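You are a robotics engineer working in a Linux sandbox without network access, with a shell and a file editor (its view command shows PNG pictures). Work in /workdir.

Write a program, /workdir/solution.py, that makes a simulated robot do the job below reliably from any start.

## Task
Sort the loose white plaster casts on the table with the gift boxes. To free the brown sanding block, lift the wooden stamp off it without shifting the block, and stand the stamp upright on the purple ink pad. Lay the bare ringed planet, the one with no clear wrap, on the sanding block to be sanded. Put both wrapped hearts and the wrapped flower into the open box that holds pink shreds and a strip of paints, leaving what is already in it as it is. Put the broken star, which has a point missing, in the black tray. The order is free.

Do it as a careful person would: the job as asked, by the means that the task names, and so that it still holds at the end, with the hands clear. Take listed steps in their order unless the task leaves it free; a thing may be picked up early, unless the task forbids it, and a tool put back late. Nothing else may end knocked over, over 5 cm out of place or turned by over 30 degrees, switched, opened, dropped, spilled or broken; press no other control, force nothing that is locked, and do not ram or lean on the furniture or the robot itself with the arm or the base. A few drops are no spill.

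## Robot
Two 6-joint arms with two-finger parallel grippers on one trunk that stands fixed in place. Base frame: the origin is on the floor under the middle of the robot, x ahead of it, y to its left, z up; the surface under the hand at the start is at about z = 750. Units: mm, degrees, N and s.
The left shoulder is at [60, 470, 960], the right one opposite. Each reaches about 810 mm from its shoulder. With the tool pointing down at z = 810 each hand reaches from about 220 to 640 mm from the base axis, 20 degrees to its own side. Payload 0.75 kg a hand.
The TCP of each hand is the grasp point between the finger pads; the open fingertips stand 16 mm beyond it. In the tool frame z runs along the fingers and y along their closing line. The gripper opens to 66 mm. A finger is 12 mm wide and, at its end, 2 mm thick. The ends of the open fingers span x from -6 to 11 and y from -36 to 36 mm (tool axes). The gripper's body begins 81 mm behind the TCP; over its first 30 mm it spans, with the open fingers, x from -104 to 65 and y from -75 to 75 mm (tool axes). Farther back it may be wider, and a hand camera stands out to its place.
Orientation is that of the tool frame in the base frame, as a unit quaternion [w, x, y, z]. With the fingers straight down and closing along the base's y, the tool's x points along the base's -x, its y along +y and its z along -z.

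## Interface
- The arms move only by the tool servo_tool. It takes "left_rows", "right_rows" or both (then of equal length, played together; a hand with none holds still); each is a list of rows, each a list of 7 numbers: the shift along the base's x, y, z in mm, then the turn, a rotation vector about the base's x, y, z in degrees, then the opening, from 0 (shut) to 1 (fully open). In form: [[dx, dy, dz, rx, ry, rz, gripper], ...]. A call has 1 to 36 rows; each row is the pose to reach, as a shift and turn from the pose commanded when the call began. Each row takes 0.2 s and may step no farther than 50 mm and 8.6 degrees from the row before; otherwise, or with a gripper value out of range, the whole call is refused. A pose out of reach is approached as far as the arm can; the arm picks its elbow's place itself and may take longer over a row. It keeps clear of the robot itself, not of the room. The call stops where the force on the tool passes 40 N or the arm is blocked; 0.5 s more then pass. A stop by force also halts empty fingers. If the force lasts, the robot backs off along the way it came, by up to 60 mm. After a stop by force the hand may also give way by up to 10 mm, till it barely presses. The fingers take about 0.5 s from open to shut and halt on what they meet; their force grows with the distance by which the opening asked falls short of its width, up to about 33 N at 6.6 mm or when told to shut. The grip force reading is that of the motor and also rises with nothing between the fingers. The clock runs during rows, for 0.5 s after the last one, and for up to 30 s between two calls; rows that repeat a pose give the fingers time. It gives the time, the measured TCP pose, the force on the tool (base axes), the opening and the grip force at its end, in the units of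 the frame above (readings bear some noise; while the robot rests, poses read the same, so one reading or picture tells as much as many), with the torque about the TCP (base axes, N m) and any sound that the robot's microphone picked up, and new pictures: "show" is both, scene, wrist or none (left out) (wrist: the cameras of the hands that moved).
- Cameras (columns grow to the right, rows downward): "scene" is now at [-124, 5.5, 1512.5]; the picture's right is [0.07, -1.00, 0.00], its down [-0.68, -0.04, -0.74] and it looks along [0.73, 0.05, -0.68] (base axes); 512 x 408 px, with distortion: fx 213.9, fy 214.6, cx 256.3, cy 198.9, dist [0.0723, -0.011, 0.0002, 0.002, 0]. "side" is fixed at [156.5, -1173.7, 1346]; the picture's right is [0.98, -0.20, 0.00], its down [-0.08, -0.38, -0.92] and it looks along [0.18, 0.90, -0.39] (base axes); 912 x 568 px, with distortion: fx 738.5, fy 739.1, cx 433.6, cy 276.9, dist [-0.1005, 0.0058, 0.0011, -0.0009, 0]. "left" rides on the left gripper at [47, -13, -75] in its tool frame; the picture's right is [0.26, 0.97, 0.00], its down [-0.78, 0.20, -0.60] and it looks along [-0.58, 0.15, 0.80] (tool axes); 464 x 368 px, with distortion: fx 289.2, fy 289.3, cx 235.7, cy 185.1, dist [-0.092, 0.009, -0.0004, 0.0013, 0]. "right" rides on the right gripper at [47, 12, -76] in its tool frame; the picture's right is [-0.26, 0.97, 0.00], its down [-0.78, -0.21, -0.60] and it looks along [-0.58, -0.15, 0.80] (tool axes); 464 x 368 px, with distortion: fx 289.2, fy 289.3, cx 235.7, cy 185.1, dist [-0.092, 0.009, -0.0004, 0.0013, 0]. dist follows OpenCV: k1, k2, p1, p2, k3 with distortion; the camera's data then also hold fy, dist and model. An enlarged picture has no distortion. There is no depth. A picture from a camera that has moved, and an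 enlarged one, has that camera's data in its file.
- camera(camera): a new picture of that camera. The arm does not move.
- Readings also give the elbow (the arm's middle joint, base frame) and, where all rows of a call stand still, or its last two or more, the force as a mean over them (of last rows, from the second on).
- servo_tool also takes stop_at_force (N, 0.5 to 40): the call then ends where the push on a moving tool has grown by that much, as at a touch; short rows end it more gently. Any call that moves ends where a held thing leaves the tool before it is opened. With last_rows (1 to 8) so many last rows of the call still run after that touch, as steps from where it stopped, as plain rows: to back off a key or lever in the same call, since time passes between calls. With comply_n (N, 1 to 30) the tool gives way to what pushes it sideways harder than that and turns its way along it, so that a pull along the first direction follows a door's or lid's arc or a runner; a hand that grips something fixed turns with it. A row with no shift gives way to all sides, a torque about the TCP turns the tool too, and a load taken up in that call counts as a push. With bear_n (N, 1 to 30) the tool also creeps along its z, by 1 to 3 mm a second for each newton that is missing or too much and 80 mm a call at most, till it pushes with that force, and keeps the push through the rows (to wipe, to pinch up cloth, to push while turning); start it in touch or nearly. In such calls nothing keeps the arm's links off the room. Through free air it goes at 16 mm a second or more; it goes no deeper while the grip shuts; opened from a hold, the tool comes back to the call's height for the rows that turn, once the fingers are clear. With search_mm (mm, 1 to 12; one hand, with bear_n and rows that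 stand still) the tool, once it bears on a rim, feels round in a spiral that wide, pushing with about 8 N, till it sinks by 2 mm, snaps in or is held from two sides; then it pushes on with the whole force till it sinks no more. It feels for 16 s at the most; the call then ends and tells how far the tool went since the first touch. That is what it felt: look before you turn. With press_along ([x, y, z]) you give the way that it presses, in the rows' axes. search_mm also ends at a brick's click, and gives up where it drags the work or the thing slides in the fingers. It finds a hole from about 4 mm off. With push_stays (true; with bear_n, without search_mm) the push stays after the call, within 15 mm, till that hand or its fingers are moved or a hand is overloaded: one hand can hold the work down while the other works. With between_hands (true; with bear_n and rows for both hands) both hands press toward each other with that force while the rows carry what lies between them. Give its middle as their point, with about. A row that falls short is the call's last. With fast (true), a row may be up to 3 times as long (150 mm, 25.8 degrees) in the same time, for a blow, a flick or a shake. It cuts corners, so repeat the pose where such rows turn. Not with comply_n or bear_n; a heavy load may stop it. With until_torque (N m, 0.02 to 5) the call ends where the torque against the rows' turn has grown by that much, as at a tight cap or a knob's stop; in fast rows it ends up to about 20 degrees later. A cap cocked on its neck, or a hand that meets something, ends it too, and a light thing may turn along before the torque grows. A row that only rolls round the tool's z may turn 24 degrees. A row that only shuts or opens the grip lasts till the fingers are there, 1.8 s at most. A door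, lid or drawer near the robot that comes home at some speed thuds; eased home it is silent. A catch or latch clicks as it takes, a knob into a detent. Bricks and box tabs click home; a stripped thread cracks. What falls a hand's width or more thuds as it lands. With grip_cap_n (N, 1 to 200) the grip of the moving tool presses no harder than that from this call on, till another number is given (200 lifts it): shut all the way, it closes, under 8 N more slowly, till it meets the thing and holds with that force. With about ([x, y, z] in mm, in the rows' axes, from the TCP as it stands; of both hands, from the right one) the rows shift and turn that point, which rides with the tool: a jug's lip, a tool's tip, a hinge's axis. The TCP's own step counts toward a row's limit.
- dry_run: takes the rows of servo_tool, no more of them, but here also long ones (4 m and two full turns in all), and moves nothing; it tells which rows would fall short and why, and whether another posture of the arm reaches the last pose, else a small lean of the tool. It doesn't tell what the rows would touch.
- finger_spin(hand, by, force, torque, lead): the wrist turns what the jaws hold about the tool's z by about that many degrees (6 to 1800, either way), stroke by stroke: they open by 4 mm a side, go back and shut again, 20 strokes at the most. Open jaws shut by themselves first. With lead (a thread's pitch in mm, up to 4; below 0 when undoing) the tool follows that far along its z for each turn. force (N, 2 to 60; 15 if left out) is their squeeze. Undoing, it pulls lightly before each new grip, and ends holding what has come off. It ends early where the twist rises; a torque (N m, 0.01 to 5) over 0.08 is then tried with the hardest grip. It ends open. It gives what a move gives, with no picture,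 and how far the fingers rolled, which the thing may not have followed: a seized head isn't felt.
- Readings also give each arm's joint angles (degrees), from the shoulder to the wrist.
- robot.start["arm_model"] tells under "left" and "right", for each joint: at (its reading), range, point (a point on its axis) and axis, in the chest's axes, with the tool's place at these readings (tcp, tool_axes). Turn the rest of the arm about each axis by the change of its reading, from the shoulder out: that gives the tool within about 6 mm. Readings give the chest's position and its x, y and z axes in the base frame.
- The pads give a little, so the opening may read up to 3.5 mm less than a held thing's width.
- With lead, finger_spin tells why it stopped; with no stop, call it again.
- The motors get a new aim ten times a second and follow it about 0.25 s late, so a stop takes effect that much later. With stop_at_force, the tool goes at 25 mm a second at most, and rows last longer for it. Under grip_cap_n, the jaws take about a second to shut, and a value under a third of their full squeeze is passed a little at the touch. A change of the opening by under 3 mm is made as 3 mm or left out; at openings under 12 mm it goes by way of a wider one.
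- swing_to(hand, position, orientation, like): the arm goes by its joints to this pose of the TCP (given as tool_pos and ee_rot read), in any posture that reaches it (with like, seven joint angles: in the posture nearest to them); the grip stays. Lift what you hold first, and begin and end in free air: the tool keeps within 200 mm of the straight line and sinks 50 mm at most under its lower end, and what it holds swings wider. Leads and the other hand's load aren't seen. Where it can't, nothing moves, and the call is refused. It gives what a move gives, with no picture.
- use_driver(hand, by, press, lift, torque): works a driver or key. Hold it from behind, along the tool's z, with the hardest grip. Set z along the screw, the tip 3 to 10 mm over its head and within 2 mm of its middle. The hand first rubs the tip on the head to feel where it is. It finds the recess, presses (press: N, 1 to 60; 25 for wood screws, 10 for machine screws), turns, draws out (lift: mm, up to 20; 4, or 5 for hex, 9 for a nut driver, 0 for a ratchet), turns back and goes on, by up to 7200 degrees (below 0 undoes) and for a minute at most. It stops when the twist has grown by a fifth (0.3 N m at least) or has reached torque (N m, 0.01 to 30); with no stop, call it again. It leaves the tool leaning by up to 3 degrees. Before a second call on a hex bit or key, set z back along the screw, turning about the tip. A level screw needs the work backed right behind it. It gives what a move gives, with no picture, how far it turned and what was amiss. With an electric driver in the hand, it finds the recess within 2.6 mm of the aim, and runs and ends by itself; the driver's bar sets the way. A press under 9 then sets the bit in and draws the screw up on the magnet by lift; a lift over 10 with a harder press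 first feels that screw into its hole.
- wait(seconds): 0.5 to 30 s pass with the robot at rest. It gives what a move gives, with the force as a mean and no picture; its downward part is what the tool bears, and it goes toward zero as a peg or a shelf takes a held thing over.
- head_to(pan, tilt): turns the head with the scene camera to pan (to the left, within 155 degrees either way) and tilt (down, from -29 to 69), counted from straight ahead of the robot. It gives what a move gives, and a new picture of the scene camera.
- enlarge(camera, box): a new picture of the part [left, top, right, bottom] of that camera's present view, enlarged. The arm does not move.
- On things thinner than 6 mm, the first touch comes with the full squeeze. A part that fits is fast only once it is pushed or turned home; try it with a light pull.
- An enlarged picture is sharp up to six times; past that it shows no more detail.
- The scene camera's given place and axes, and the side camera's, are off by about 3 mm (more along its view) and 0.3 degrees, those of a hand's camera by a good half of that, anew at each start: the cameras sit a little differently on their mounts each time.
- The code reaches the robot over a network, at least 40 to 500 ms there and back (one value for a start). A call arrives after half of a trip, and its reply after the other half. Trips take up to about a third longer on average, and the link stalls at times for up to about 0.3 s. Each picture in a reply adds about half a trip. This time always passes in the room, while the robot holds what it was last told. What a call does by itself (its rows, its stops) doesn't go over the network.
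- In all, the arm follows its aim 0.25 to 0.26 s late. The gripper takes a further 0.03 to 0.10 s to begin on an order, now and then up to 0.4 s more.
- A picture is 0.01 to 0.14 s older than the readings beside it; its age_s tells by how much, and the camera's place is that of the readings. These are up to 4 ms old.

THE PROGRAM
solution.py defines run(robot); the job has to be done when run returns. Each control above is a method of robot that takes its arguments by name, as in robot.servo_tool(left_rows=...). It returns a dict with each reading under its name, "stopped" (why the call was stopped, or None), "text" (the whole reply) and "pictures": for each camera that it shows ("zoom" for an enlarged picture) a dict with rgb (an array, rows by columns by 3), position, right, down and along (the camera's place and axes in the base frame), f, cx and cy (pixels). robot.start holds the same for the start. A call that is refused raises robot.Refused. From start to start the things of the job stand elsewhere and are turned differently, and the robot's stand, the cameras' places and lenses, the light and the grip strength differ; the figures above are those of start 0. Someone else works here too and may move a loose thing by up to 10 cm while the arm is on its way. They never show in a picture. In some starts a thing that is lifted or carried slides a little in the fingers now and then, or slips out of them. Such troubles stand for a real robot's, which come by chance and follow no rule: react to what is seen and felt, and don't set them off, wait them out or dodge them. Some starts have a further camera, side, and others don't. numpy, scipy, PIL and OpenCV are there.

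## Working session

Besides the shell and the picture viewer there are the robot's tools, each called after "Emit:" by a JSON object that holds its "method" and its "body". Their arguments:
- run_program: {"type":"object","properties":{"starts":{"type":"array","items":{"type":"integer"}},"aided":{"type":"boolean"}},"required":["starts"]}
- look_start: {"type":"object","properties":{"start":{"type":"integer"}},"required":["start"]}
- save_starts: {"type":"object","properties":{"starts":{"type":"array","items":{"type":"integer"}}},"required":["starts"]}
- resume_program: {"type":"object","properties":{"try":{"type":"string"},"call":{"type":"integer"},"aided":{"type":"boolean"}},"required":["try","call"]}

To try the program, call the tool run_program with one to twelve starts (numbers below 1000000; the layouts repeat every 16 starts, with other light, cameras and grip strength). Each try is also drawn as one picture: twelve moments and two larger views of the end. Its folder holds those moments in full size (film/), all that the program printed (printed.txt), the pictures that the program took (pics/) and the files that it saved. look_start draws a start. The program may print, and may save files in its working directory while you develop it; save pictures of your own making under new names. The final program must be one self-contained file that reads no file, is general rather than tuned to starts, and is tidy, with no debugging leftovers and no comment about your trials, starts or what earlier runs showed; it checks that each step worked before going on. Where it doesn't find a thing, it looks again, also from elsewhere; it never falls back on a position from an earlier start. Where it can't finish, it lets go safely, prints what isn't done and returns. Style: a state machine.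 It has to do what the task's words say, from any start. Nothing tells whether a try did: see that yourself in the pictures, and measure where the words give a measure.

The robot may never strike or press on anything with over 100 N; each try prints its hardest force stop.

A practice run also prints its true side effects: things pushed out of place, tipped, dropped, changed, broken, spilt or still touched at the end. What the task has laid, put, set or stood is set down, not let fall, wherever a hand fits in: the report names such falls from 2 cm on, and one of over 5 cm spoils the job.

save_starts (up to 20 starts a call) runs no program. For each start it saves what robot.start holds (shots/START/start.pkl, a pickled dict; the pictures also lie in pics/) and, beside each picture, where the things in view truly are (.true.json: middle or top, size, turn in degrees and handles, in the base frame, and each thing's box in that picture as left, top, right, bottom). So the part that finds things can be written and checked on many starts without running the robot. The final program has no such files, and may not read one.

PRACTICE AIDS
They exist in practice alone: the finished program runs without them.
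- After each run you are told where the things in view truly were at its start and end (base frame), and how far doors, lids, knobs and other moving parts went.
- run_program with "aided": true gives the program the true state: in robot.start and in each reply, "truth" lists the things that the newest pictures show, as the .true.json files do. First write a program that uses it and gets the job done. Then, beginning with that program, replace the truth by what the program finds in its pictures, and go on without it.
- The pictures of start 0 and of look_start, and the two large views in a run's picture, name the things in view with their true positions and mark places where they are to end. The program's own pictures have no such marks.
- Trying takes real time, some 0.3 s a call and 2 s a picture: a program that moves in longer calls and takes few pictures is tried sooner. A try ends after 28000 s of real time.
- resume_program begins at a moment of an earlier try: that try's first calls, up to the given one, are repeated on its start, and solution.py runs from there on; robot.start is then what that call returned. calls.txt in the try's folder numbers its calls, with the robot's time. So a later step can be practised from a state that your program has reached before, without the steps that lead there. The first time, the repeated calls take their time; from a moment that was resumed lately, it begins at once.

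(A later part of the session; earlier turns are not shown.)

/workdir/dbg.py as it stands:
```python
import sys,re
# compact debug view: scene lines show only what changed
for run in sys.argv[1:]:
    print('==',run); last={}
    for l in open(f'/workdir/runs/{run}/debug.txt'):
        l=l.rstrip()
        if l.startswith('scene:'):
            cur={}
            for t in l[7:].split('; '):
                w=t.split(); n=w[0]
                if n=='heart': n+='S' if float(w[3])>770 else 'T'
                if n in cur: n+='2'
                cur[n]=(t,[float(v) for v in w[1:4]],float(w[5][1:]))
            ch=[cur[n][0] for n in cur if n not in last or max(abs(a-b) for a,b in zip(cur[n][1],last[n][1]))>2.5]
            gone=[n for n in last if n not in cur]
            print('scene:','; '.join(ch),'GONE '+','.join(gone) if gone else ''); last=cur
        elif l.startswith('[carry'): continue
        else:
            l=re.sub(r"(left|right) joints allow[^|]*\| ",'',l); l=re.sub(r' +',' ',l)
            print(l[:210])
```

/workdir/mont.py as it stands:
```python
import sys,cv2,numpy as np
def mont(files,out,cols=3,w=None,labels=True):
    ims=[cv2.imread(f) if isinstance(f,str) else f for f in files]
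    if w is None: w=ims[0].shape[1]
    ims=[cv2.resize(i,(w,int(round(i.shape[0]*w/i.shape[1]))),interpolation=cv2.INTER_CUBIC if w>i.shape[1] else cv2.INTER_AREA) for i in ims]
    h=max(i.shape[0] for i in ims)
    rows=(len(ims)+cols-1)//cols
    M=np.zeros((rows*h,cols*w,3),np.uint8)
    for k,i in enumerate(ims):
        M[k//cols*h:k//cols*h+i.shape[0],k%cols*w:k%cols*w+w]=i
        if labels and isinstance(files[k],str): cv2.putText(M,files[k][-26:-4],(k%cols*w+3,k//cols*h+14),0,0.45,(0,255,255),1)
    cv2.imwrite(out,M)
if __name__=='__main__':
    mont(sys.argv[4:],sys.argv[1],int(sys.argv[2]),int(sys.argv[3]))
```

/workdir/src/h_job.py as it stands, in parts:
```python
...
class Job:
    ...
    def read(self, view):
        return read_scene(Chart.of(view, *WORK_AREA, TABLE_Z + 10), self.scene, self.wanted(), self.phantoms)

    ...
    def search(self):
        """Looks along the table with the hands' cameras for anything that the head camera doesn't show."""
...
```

```bash
cd /workdir; python3 dbg.py 029_start{0,1,2,3,4,5} | grep -v " cal " | grep -v "^scene: box" | grep -v "feel\|down miss\|shut miss\|carried\|choose" | cut -c1-200; python3 - <<'E'
import cv2,glob,re
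from mont import mont
ims=[]
for s in range(6):
    fs=sorted(glob.glob(f'runs/029_start{s}/d*_scene.jpg'))
    d=open(f'runs/029_start{s}/debug.txt').read(); x,y=map(int,re.search(r'tray (\d+) (-?\d+)',d).groups())
    for f in (fs[1],fs[-1]):
        im=cv2.imread(f); r=(582-x)+100; c=1078+(-372-y)
        ims.append(cv2.copyMakeBorder(im,200,200,200,200,0)[r+200-110:r+200+150,c+200-130:c+200+130])
mont(ims,'v/a.png',6,260)
E
```

```text
== 029_start0
MOVE broken star: right y80 l-8 q5=33 room49 turn30 up32 bk0 tip0 slot None cost6 to [ 497.7 -285. 754. ]
 look broken star shift [ 0.5 -1. ] turn 0 score 0.83 pics 6 call 39
 look black tray shift [ 2.5 -1.5] turn 1 score 0.95 pics 7 call 49
FORCED DROP [np.float64(-85.05642200181876), 9.203987916222076, 0] 12
scene: star 408 -272 750 y105 s0.63 
MOVE PRE broken star: right y-75 l24 q5=56 room2 turn0 PUSH slot None cost70 to [ 392.2 -299.1 750. ]
 look broken star shift [0.5 0. ] turn 0 score 0.61 pics 8 call 61
 fork miss [ 0.6 -1.1 4.3 -0.2 -0.2 -0.2] gap 65.9 f 6
 pushed miss [ 1.5 1. 4.6 0.3 -0.4 0.3] gap 40.5 f -1
scene: star 392 -293 750 y103 s0.65 
MOVE broken star: right y-77 l32 q5=59 room4 turn50 up32 bk0 tip0 slot None cost16 to [ 499.2 -285.5 754. ]
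 look broken star shift [0. 1.] turn 1 score 0.70 pics 9 call 77
 look black tray shift [ 4. -1.] turn -3 score 0.81 pics 9 call 86
 set miss [ 1.2 -1.2 0.4 -0.1 -1. -0. ] gap 40.2 f 11
 eased miss [ 1.9 -1.9 2.9 -0.2 -1. -0. ] gap 40.2 f -10
scene: star 506 -289 754 y148 s0.76 
[finish call 103 t 182]
== 029_start1
MOVE broken star: right y51 l-4 q5=34 room34 turn-10 up32 bk0 tip0 slot None cost5 to [ 524.7 -415.5 754. ]
 look broken star shift [ 0.5 -1. ] turn 0 score 0.83 pics 6 call 39
 look black tray shift [ 1. -2.] turn 0 score 0.93 pics 7 call 49
FORCED DROP [-12.330138896937484, np.float64(-48.78863808443555), 0] -22
scene: star 515 -458 754 y-158 s0.71 
[finish call 58 t 99]
== 029_start2
MOVE broken star: right y-177 l4 q5=35 room18 turn0 up32 bk0 tip0 slot None cost5 to [ 494.3 -325.2 754. ]
 look broken star shift [1. 0.] turn 1 score 0.90 pics 6 call 39
 look black tray shift [-0.5 -2. ] turn -1 score 0.73 pics 7 call 48
FORCED DROP [np.float64(-39.20683835300957), -13.264584114322405, 0] -14
scene: star 474 -340 754 y85 s0.42 
[finish call 57 t 112]
== 029_start3
MOVE broken star: right y22 l0 q5=34 room32 turn20 up32 bk0 tip0 slot None cost5 to [ 551.2 -463.5 754. ]
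 look broken star shift [ 1. -1.] turn -1 score 0.88 pics 6 call 39
 look black tray shift [ 2. -1.] turn 0 score 0.95 pics 6 call 49
FORCED DROP [np.float64(-57.4413560610393), -1.325855118784574, 0] -22
scene: star 505 -470 754 y51 s0.56 
[finish call 58 t 100]
== 029_start4
MOVE broken star: right y-19 l0 q5=34 room21 turn0 up32 bk0 tip0 slot None cost4 to [ 522.7 -418.9 754. ]
 look broken star shift [ 0.5 -1. ] turn 0 score 0.87 pics 6 call 39
 look black tray shift [1. 0.] turn -1 score 0.92 pics 7 call 49
FORCED DROP [-10.791928249006089, np.float64(-56.78863808443555), 0] -14
scene: star 515 -469 754 y-179 s0.65 
[finish call 58 t 103]
== 029_start5
MOVE broken star: right y33 l-8 q5=33 room35 turn-10 up32 bk0 tip0 slot None cost5 to [ 422.7 -410.1 754. ]
 look broken star shift [ 0.5 -1. ] turn 0 score 0.85 pics 6 call 39
 look black tray shift [ 1. -0.5] turn 0 score 0.94 pics 7 call 48
FORCED DROP [np.float64(-34.78863808443555), -15.134253949330846, 0] -14
scene: star 405 -428 754 y31 s0.52 
MOVE PRE broken star: right y-136 l0 q5=37 room3 turn0 PUSH slot None cost8 to [ 454.8 -378.9 754. ]
 look broken star shift [-6.5 7.5] turn -13 score 0.48 pics 8 call 60
TROUBLE the broken star isn't where it was call 60
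[recover call 60 t 115]
scene:  
MOVE PRE broken star: right y44 l0 q5=38 room3 turn0 PUSH slot None cost8 to [ 454.8 -378.9 754. ]
 look broken star shift [-3.5 4. ] turn -10 score 0.23 pics 9 call 70
 fork miss [-0.6 1. 1.9 -0.2 0.2 0. ] gap 17.7 f 6
 pushed miss [-1.4 -0.1 1.8 -0.2 0.4 0.3] gap 17.7 f 2
scene: star 414 -417 754 y98 s0.53 
[finish call 83 t 152]
```

View /workdir/v/a.png

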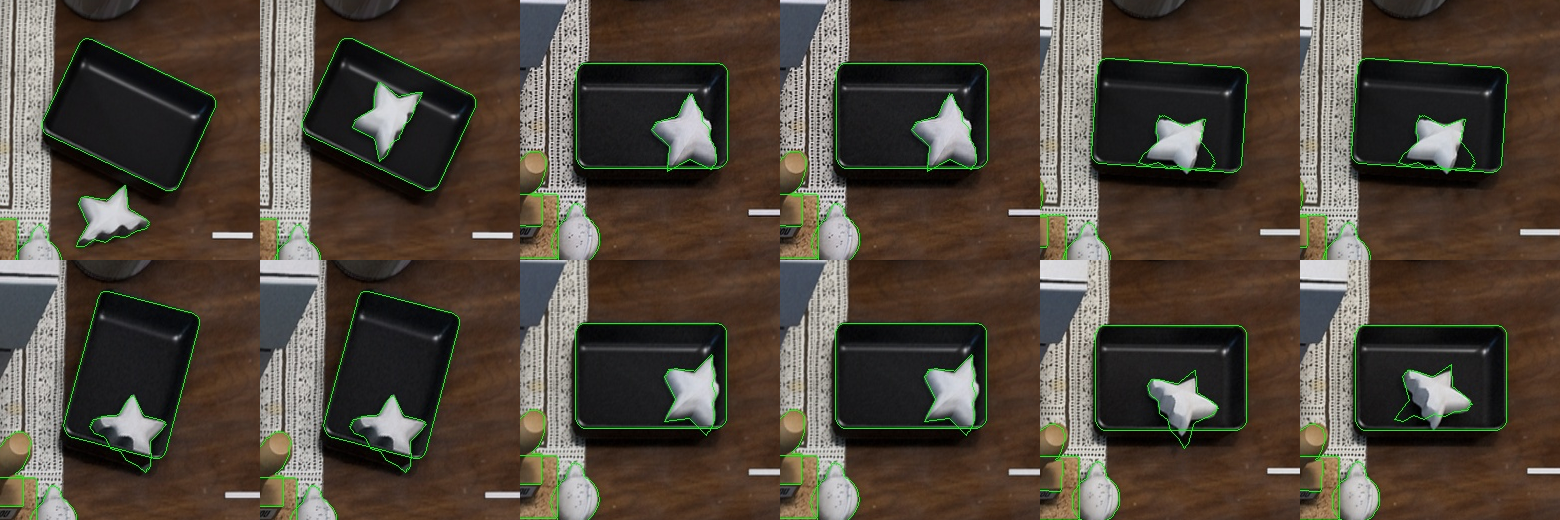

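```bash
cd /workdir && python3 build.py final && awk 'length>120' solution.py; grep -n -i "debug\|note(\|pickle\|open(\|start [0-9]\|trial" solution.py; cat src/a_base.py src/b_kin.py src/c_survey.py; python3 -m pyflakes solution.py 2>&1 | head
```

```text
1725 lines
"""Sorts plaster casts on a table with two soft, roughly calibrated arms.

The head camera maps the table and finds the things by their outlines. Each
hand learns where it truly is by matching its own pictures to that map. Every
grasp and carry is planned against a model of the hand and of what stands
around it. A state machine (class Job) runs the steps and checks each of them.

Units are mm and degrees, in the robot's base frame unless noted.
"""
import contextlib
import itertools
import re
from dataclasses import dataclass, field, replace

import cv2
import numpy as np
from scipy.spatial.transform import Rotation

TABLE_Z = 750.0
UP = np.array([0.0, 0.0, 1.0])


# --------------------------------------------------------------------------
# Geometry
# --------------------------------------------------------------------------

def turn_about(axis, degrees):
    """Rotation matrices about the x (0), y (1) or z (2) axis."""
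    angle = np.radians(degrees)
    i, j = (axis + 1) % 3, (axis + 2) % 3
    out = np.zeros(np.shape(angle) + (3, 3))
    out[..., axis, axis] = 1.0
    out[..., i, i] = out[..., j, j] = np.cos(angle)
    out[..., j, i] = np.sin(angle)
    out[..., i, j] = -np.sin(angle)
    return out


def from_vector(degrees):
    return Rotation.from_rotvec(degrees, degrees=True).as_matrix()


def to_vector(matrix):
    return Rotation.from_matrix(matrix).as_rotvec(degrees=True)


def wrap(degrees, period=360.0):
    return (degrees + period / 2) % period - period / 2


def unit(vectors):
    return vectors / (np.linalg.norm(vectors, axis=-1, keepdims=True) + 1e-9)


@dataclass(frozen=True)
class Pose:
    """A place and an orientation (its columns are the frame's axes)."""
    at: np.ndarray
    axes: np.ndarray

    @staticmethod
    def level(x, y, z, yaw):
        return Pose(np.array([x, y, z], float), turn_about(2, yaw))

    @property
    def yaw(self):
        return float(np.degrees(np.arctan2(self.axes[1, 0], self.axes[0, 0])))

    def __matmul__(self, other):
        return Pose(self.at + self.axes @ other.at, self.axes @ other.axes)

    def inverse(self):
        return Pose(-self.axes.T @ self.at, self.axes.T)

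    def to_base(self, points):
        return np.asarray(points, float) @ self.axes.T + self.at

    def to_local(self, points):
        return (np.asarray(points, float) - self.at) @ self.axes

    def shifted(self, shift):
        return Pose(self.at + shift, self.axes)

    def nudged(self, step):
        """Shifted by step[:3] and turned by the rotation vector step[3:]."""
        return Pose(self.at + step[:3], from_vector(step[3:]) @ self.axes)

    def step_to(self, other):
        return np.r_[other.at - self.at, to_vector(other.axes @ self.axes.T)]

    def line_to(self, other, mm=10.0, degrees=4.0):
        """Evenly spaced poses up to the other one, without this one."""
        step = self.step_to(other)
        count = int(np.ceil(max(np.linalg.norm(step[:3]) / mm, np.linalg.norm(step[3:]) / degrees, 1)))
        return [self.nudged(step * k / count) for k in range(1, count + 1)]


@dataclass(frozen=True)
class View:
    """A picture with its camera; the pose's axes are right, down and along."""
    rgb: np.ndarray
    pose: Pose
    focal: np.ndarray
    centre: np.ndarray
    dist: np.ndarray

    @staticmethod
    def of(picture):
        axes = np.stack([picture["right"], picture["down"], picture["along"]], axis=1)
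        return View(picture["rgb"],
                    Pose(np.array(picture["position"], float), Rotation.from_matrix(axes).as_matrix()),
                    np.array([picture["f"], picture.get("fy", picture["f"])]),
                    np.array([picture["cx"], picture["cy"]]),
                    np.array(picture.get("dist", np.zeros(5)), float))

    def project(self, points):
        """Pixels of points; those far outside the field of view get -9999."""
        local = self.pose.to_local(points)
        depth = np.maximum(local[..., 2], 1e-3)
        x, y = local[..., 0] / depth, local[..., 1] / depth
        r2 = x * x + y * y
        k1, k2, p1, p2 = self.dist[:4]
        scale = 1 + k1 * r2 + k2 * r2 * r2
        bent = np.stack([x * scale + 2 * p1 * x * y + p2 * (r2 + 2 * x * x),
                         y * scale + p1 * (r2 + 2 * y * y) + 2 * p2 * x * y], axis=-1)
        return np.where(r2[..., None] < 2.5, bent * self.focal + self.centre, -9999.0)

    def shows(self, pixels, border=2):
        height, width = self.rgb.shape[:2]
        return ((pixels >= border) & (pixels < [width - border, height - border])).all(axis=-1)


def sample(image, pixels):
    """The image's values at an array of pixels, interpolated."""
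    flat = np.asarray(pixels, np.float32).reshape(-1, 2)
    grid = np.pad(flat, ((0, -len(flat) % 512), (0, 0))).reshape(-1, 512, 2)
    values = cv2.remap(image, grid, None, cv2.INTER_LINEAR, borderMode=cv2.BORDER_REPLICATE)
    return values.reshape((-1,) + image.shape[2:])[:len(flat)].reshape(np.shape(pixels)[:-1] + image.shape[2:])


def blur(image, sigma):
    return cv2.GaussianBlur(image, (0, 0), sigma)


def disc(radius):
    return cv2.getStructuringElement(cv2.MORPH_ELLIPSE, (2 * radius + 1, 2 * radius + 1))


class Trouble(Exception):
    """A step didn't go as planned; the job looks again and tries anew."""


# --------------------------------------------------------------------------
# Arm kinematics: waist, shoulder, elbow, forearm roll, wrist pitch, hand spin
# --------------------------------------------------------------------------

UPPER_ARM, ELBOW_BEND, FOREARM, WRIST_TO_TCP = 305.85, 11.22, 300.0, 200.0
SHOULDERS = {"left": np.array([60.0, 470.0, 960.0]), "right": np.array([60.0, -470.0, 960.0])}
JOINT_LOW = np.array([-175.0, -104.0, 2.0, -175.0, -105.0, -175.0])
JOINT_HIGH = np.array([175.0, 70.0, 178.0, 175.0, 126.0, 175.0])
WRIST_TO_TOOL = turn_about(1, 90.0)


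def chain(side, joints):
    """Elbow, wrist, TCP and tool axes for an array of joint angles."""
    q = np.asarray(joints, float)
    waist = turn_about(2, q[..., 0])
    elbow = SHOULDERS[side] + (waist @ turn_about(1, q[..., 1] + ELBOW_BEND))[..., 2] * UPPER_ARM
    forearm = waist @ turn_about(1, q[..., 1] + q[..., 2] - 90.0)
    wrist = elbow + forearm[..., 0] * FOREARM
    axes = forearm @ turn_about(0, q[..., 3]) @ turn_about(1, q[..., 4]) @ turn_about(0, q[..., 5]) @ WRIST_TO_TOOL
    return elbow, wrist, wrist + axes[..., 2] * WRIST_TO_TCP, axes


def forward(side, joints):
    return Pose(*chain(side, joints)[2:])


def inverse(side, at, axes):
    """Joint angles (elbow up, wrist bent down) for arrays of poses; NaN beyond reach."""
    wrist = at - axes[..., 2] * WRIST_TO_TCP - SHOULDERS[side]
    waist = np.degrees(np.arctan2(wrist[..., 1], wrist[..., 0]))
    out, height = np.hypot(wrist[..., 0], wrist[..., 1]), wrist[..., 2]
    span = np.hypot(out, height)
    cosine = (UPPER_ARM ** 2 + span ** 2 - FOREARM ** 2) / (2 * UPPER_ARM * span)
    rise = np.arctan2(height, out) + np.arccos(np.where(np.abs(cosine) < 1, cosine, np.nan))
    slope = np.degrees(np.arctan2(height - UPPER_ARM * np.sin(rise), out - UPPER_ARM * np.cos(rise)))
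    shoulder = 90.0 - np.degrees(rise) - ELBOW_BEND
    rest = np.swapaxes(turn_about(2, waist) @ turn_about(1, -slope), -1, -2) @ axes @ WRIST_TO_TOOL.T
    return np.stack([waist, shoulder, 90.0 - slope - shoulder,
                     np.degrees(np.arctan2(rest[..., 1, 0], -rest[..., 2, 0])),
                     np.degrees(np.arccos(np.clip(rest[..., 0, 0], -1, 1))),
                     np.degrees(np.arctan2(rest[..., 0, 1], rest[..., 0, 2]))], axis=-1)


def hand_axes(yaw, lean=0.0):
    """Tool axes: fingers down, leaned about their closing line, then turned.

    At yaw 0 the fingers close along y and a positive lean tips the hand toward the robot.
    """
    return turn_about(2, yaw) @ turn_about(1, 180.0 - lean)


# --------------------------------------------------------------------------
# The head camera's survey of the table
# --------------------------------------------------------------------------

HEAD_TILT = 55.0
SURVEY_FOCAL = 1100.0
WOOD = np.array([78.0, 55.0, 42.0])
WORK_AREA = (np.array([200.0, -700.0]), np.array([700.0, 700.0]))


def stitch(tiles, low, high):
    """One picture, without distortion, of a part of the table, from enlarged tiles."""
    frame = View(None, tiles[0].pose, np.full(2, SURVEY_FOCAL), np.zeros(2), np.zeros(5))
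    corners = frame.project(list(itertools.product(*zip([*low, TABLE_Z], [*high, TABLE_Z + 120]))))
    centre = -np.floor(corners.min(axis=0))
    width, height = (corners.max(axis=0) + centre).astype(int)
    total, weight = np.zeros((height, width, 3), np.float32), np.zeros((height, width, 1), np.float32)
    for tile in tiles:
        scale = SURVEY_FOCAL / tile.focal
        matrix = np.c_[np.diag(scale), centre - scale * tile.centre]
        inner = np.pad(np.ones(np.subtract(tile.rgb.shape[:2], 4), np.uint8), 2)
        share = cv2.warpAffine(cv2.distanceTransform(inner, cv2.DIST_L1, 3), matrix, (width, height))[..., None] ** 2
        total += share * cv2.warpAffine(tile.rgb, matrix, (width, height), flags=cv2.INTER_CUBIC)
        weight += share
    picture = np.where(weight > 0, total / np.maximum(weight, 1e-9), np.nan)
    return replace(frame, rgb=balanced(picture), centre=centre)


def balanced(rgb):
    """The picture with its colours scaled so that the table's wood has its usual colour."""
    red, green, blue = np.moveaxis(np.log(rgb + 2), -1, 0)
    wood = (np.abs(red - green - 0.38) < 0.14) & (np.abs(green - blue - 0.25) < 0.25) & (red > 3.6)
    return np.float32(rgb * (WOOD - 2) / np.median(rgb[wood], axis=0) if wood.any() else rgb)


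def survey(robot, low, high):
    """A sharp view of the table between two corners; what it doesn't cover is NaN."""
    head = View.of(robot.camera(camera="scene")["pictures"]["scene"])
    size = np.array(head.rgb.shape[1::-1])
    half = size / 2 * head.focal / SURVEY_FOCAL
    xs, ys = np.meshgrid(np.linspace(low[0], high[0], 5), np.linspace(low[1], high[1], 9))
    pixels = np.clip(head.project(np.stack([xs, ys, np.full(xs.shape, TABLE_Z)], axis=-1)), 0, size).reshape(-1, 2)
    first, last = pixels.min(axis=0), pixels.max(axis=0)
    counts = np.ceil((last - first) / (1.9 * half)).astype(int)
    tiles = []
    for index in itertools.product(*map(range, counts)):
        middle = np.clip((first + last) / 2 + (index - (counts - 1) / 2) * 1.9 * half, half, size - half)
        box = np.round(np.r_[middle - half, middle + half]).astype(int).tolist()
        tiles.append(View.of(robot.enlarge(camera="scene", box=box)["pictures"]["zoom"]))
    return stitch(tiles, low, high)


@dataclass(frozen=True)
class Chart:
    """A view redrawn on a level plane, one pixel a millimetre; rows run along x."""
    rgb: np.ndarray
    seen: np.ndarray
    corner: np.ndarray
    eye: np.ndarray

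    @staticmethod
    def of(view, low, high, z):
        corner = np.array([*np.floor(low), z], float)
        rows, columns = np.mgrid[:int(high[0] - low[0]), :int(high[1] - low[1])]
        pixels = view.project(corner + np.stack([rows, columns, 0 * rows], axis=-1))
        rgb = sample(view.rgb.astype(np.float32), pixels)
        seen = view.shows(pixels) & np.isfinite(rgb).all(axis=-1)
        return Chart(np.where(seen[..., None], rgb, np.float32(0)), seen, corner, view.pose.at)

    def pixels(self, points):
        """Column and row at which points of any height appear."""
        rays = np.asarray(points, float) - self.eye
        flat = self.eye + rays * ((self.corner[2] - self.eye[2]) / rays[..., 2:])
        return (flat - self.corner)[..., 1::-1]

    def points(self, pixels, z):
        """The points at height z that appear at these columns and rows."""
        pixels = np.asarray(pixels, float)
        rays = self.corner + np.stack([pixels[..., 1], pixels[..., 0], 0 * pixels[..., 0]], axis=-1) - self.eye
        return self.eye + rays * ((z - self.eye[2]) / rays[..., 2:])
python3.13: No module named pyflakes
```

```bash
cd /workdir && cp solution.py v/final_030.py && md5sum solution.py
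```

```text
60bfb213985d8b43c2aa92d341917236  solution.py
```

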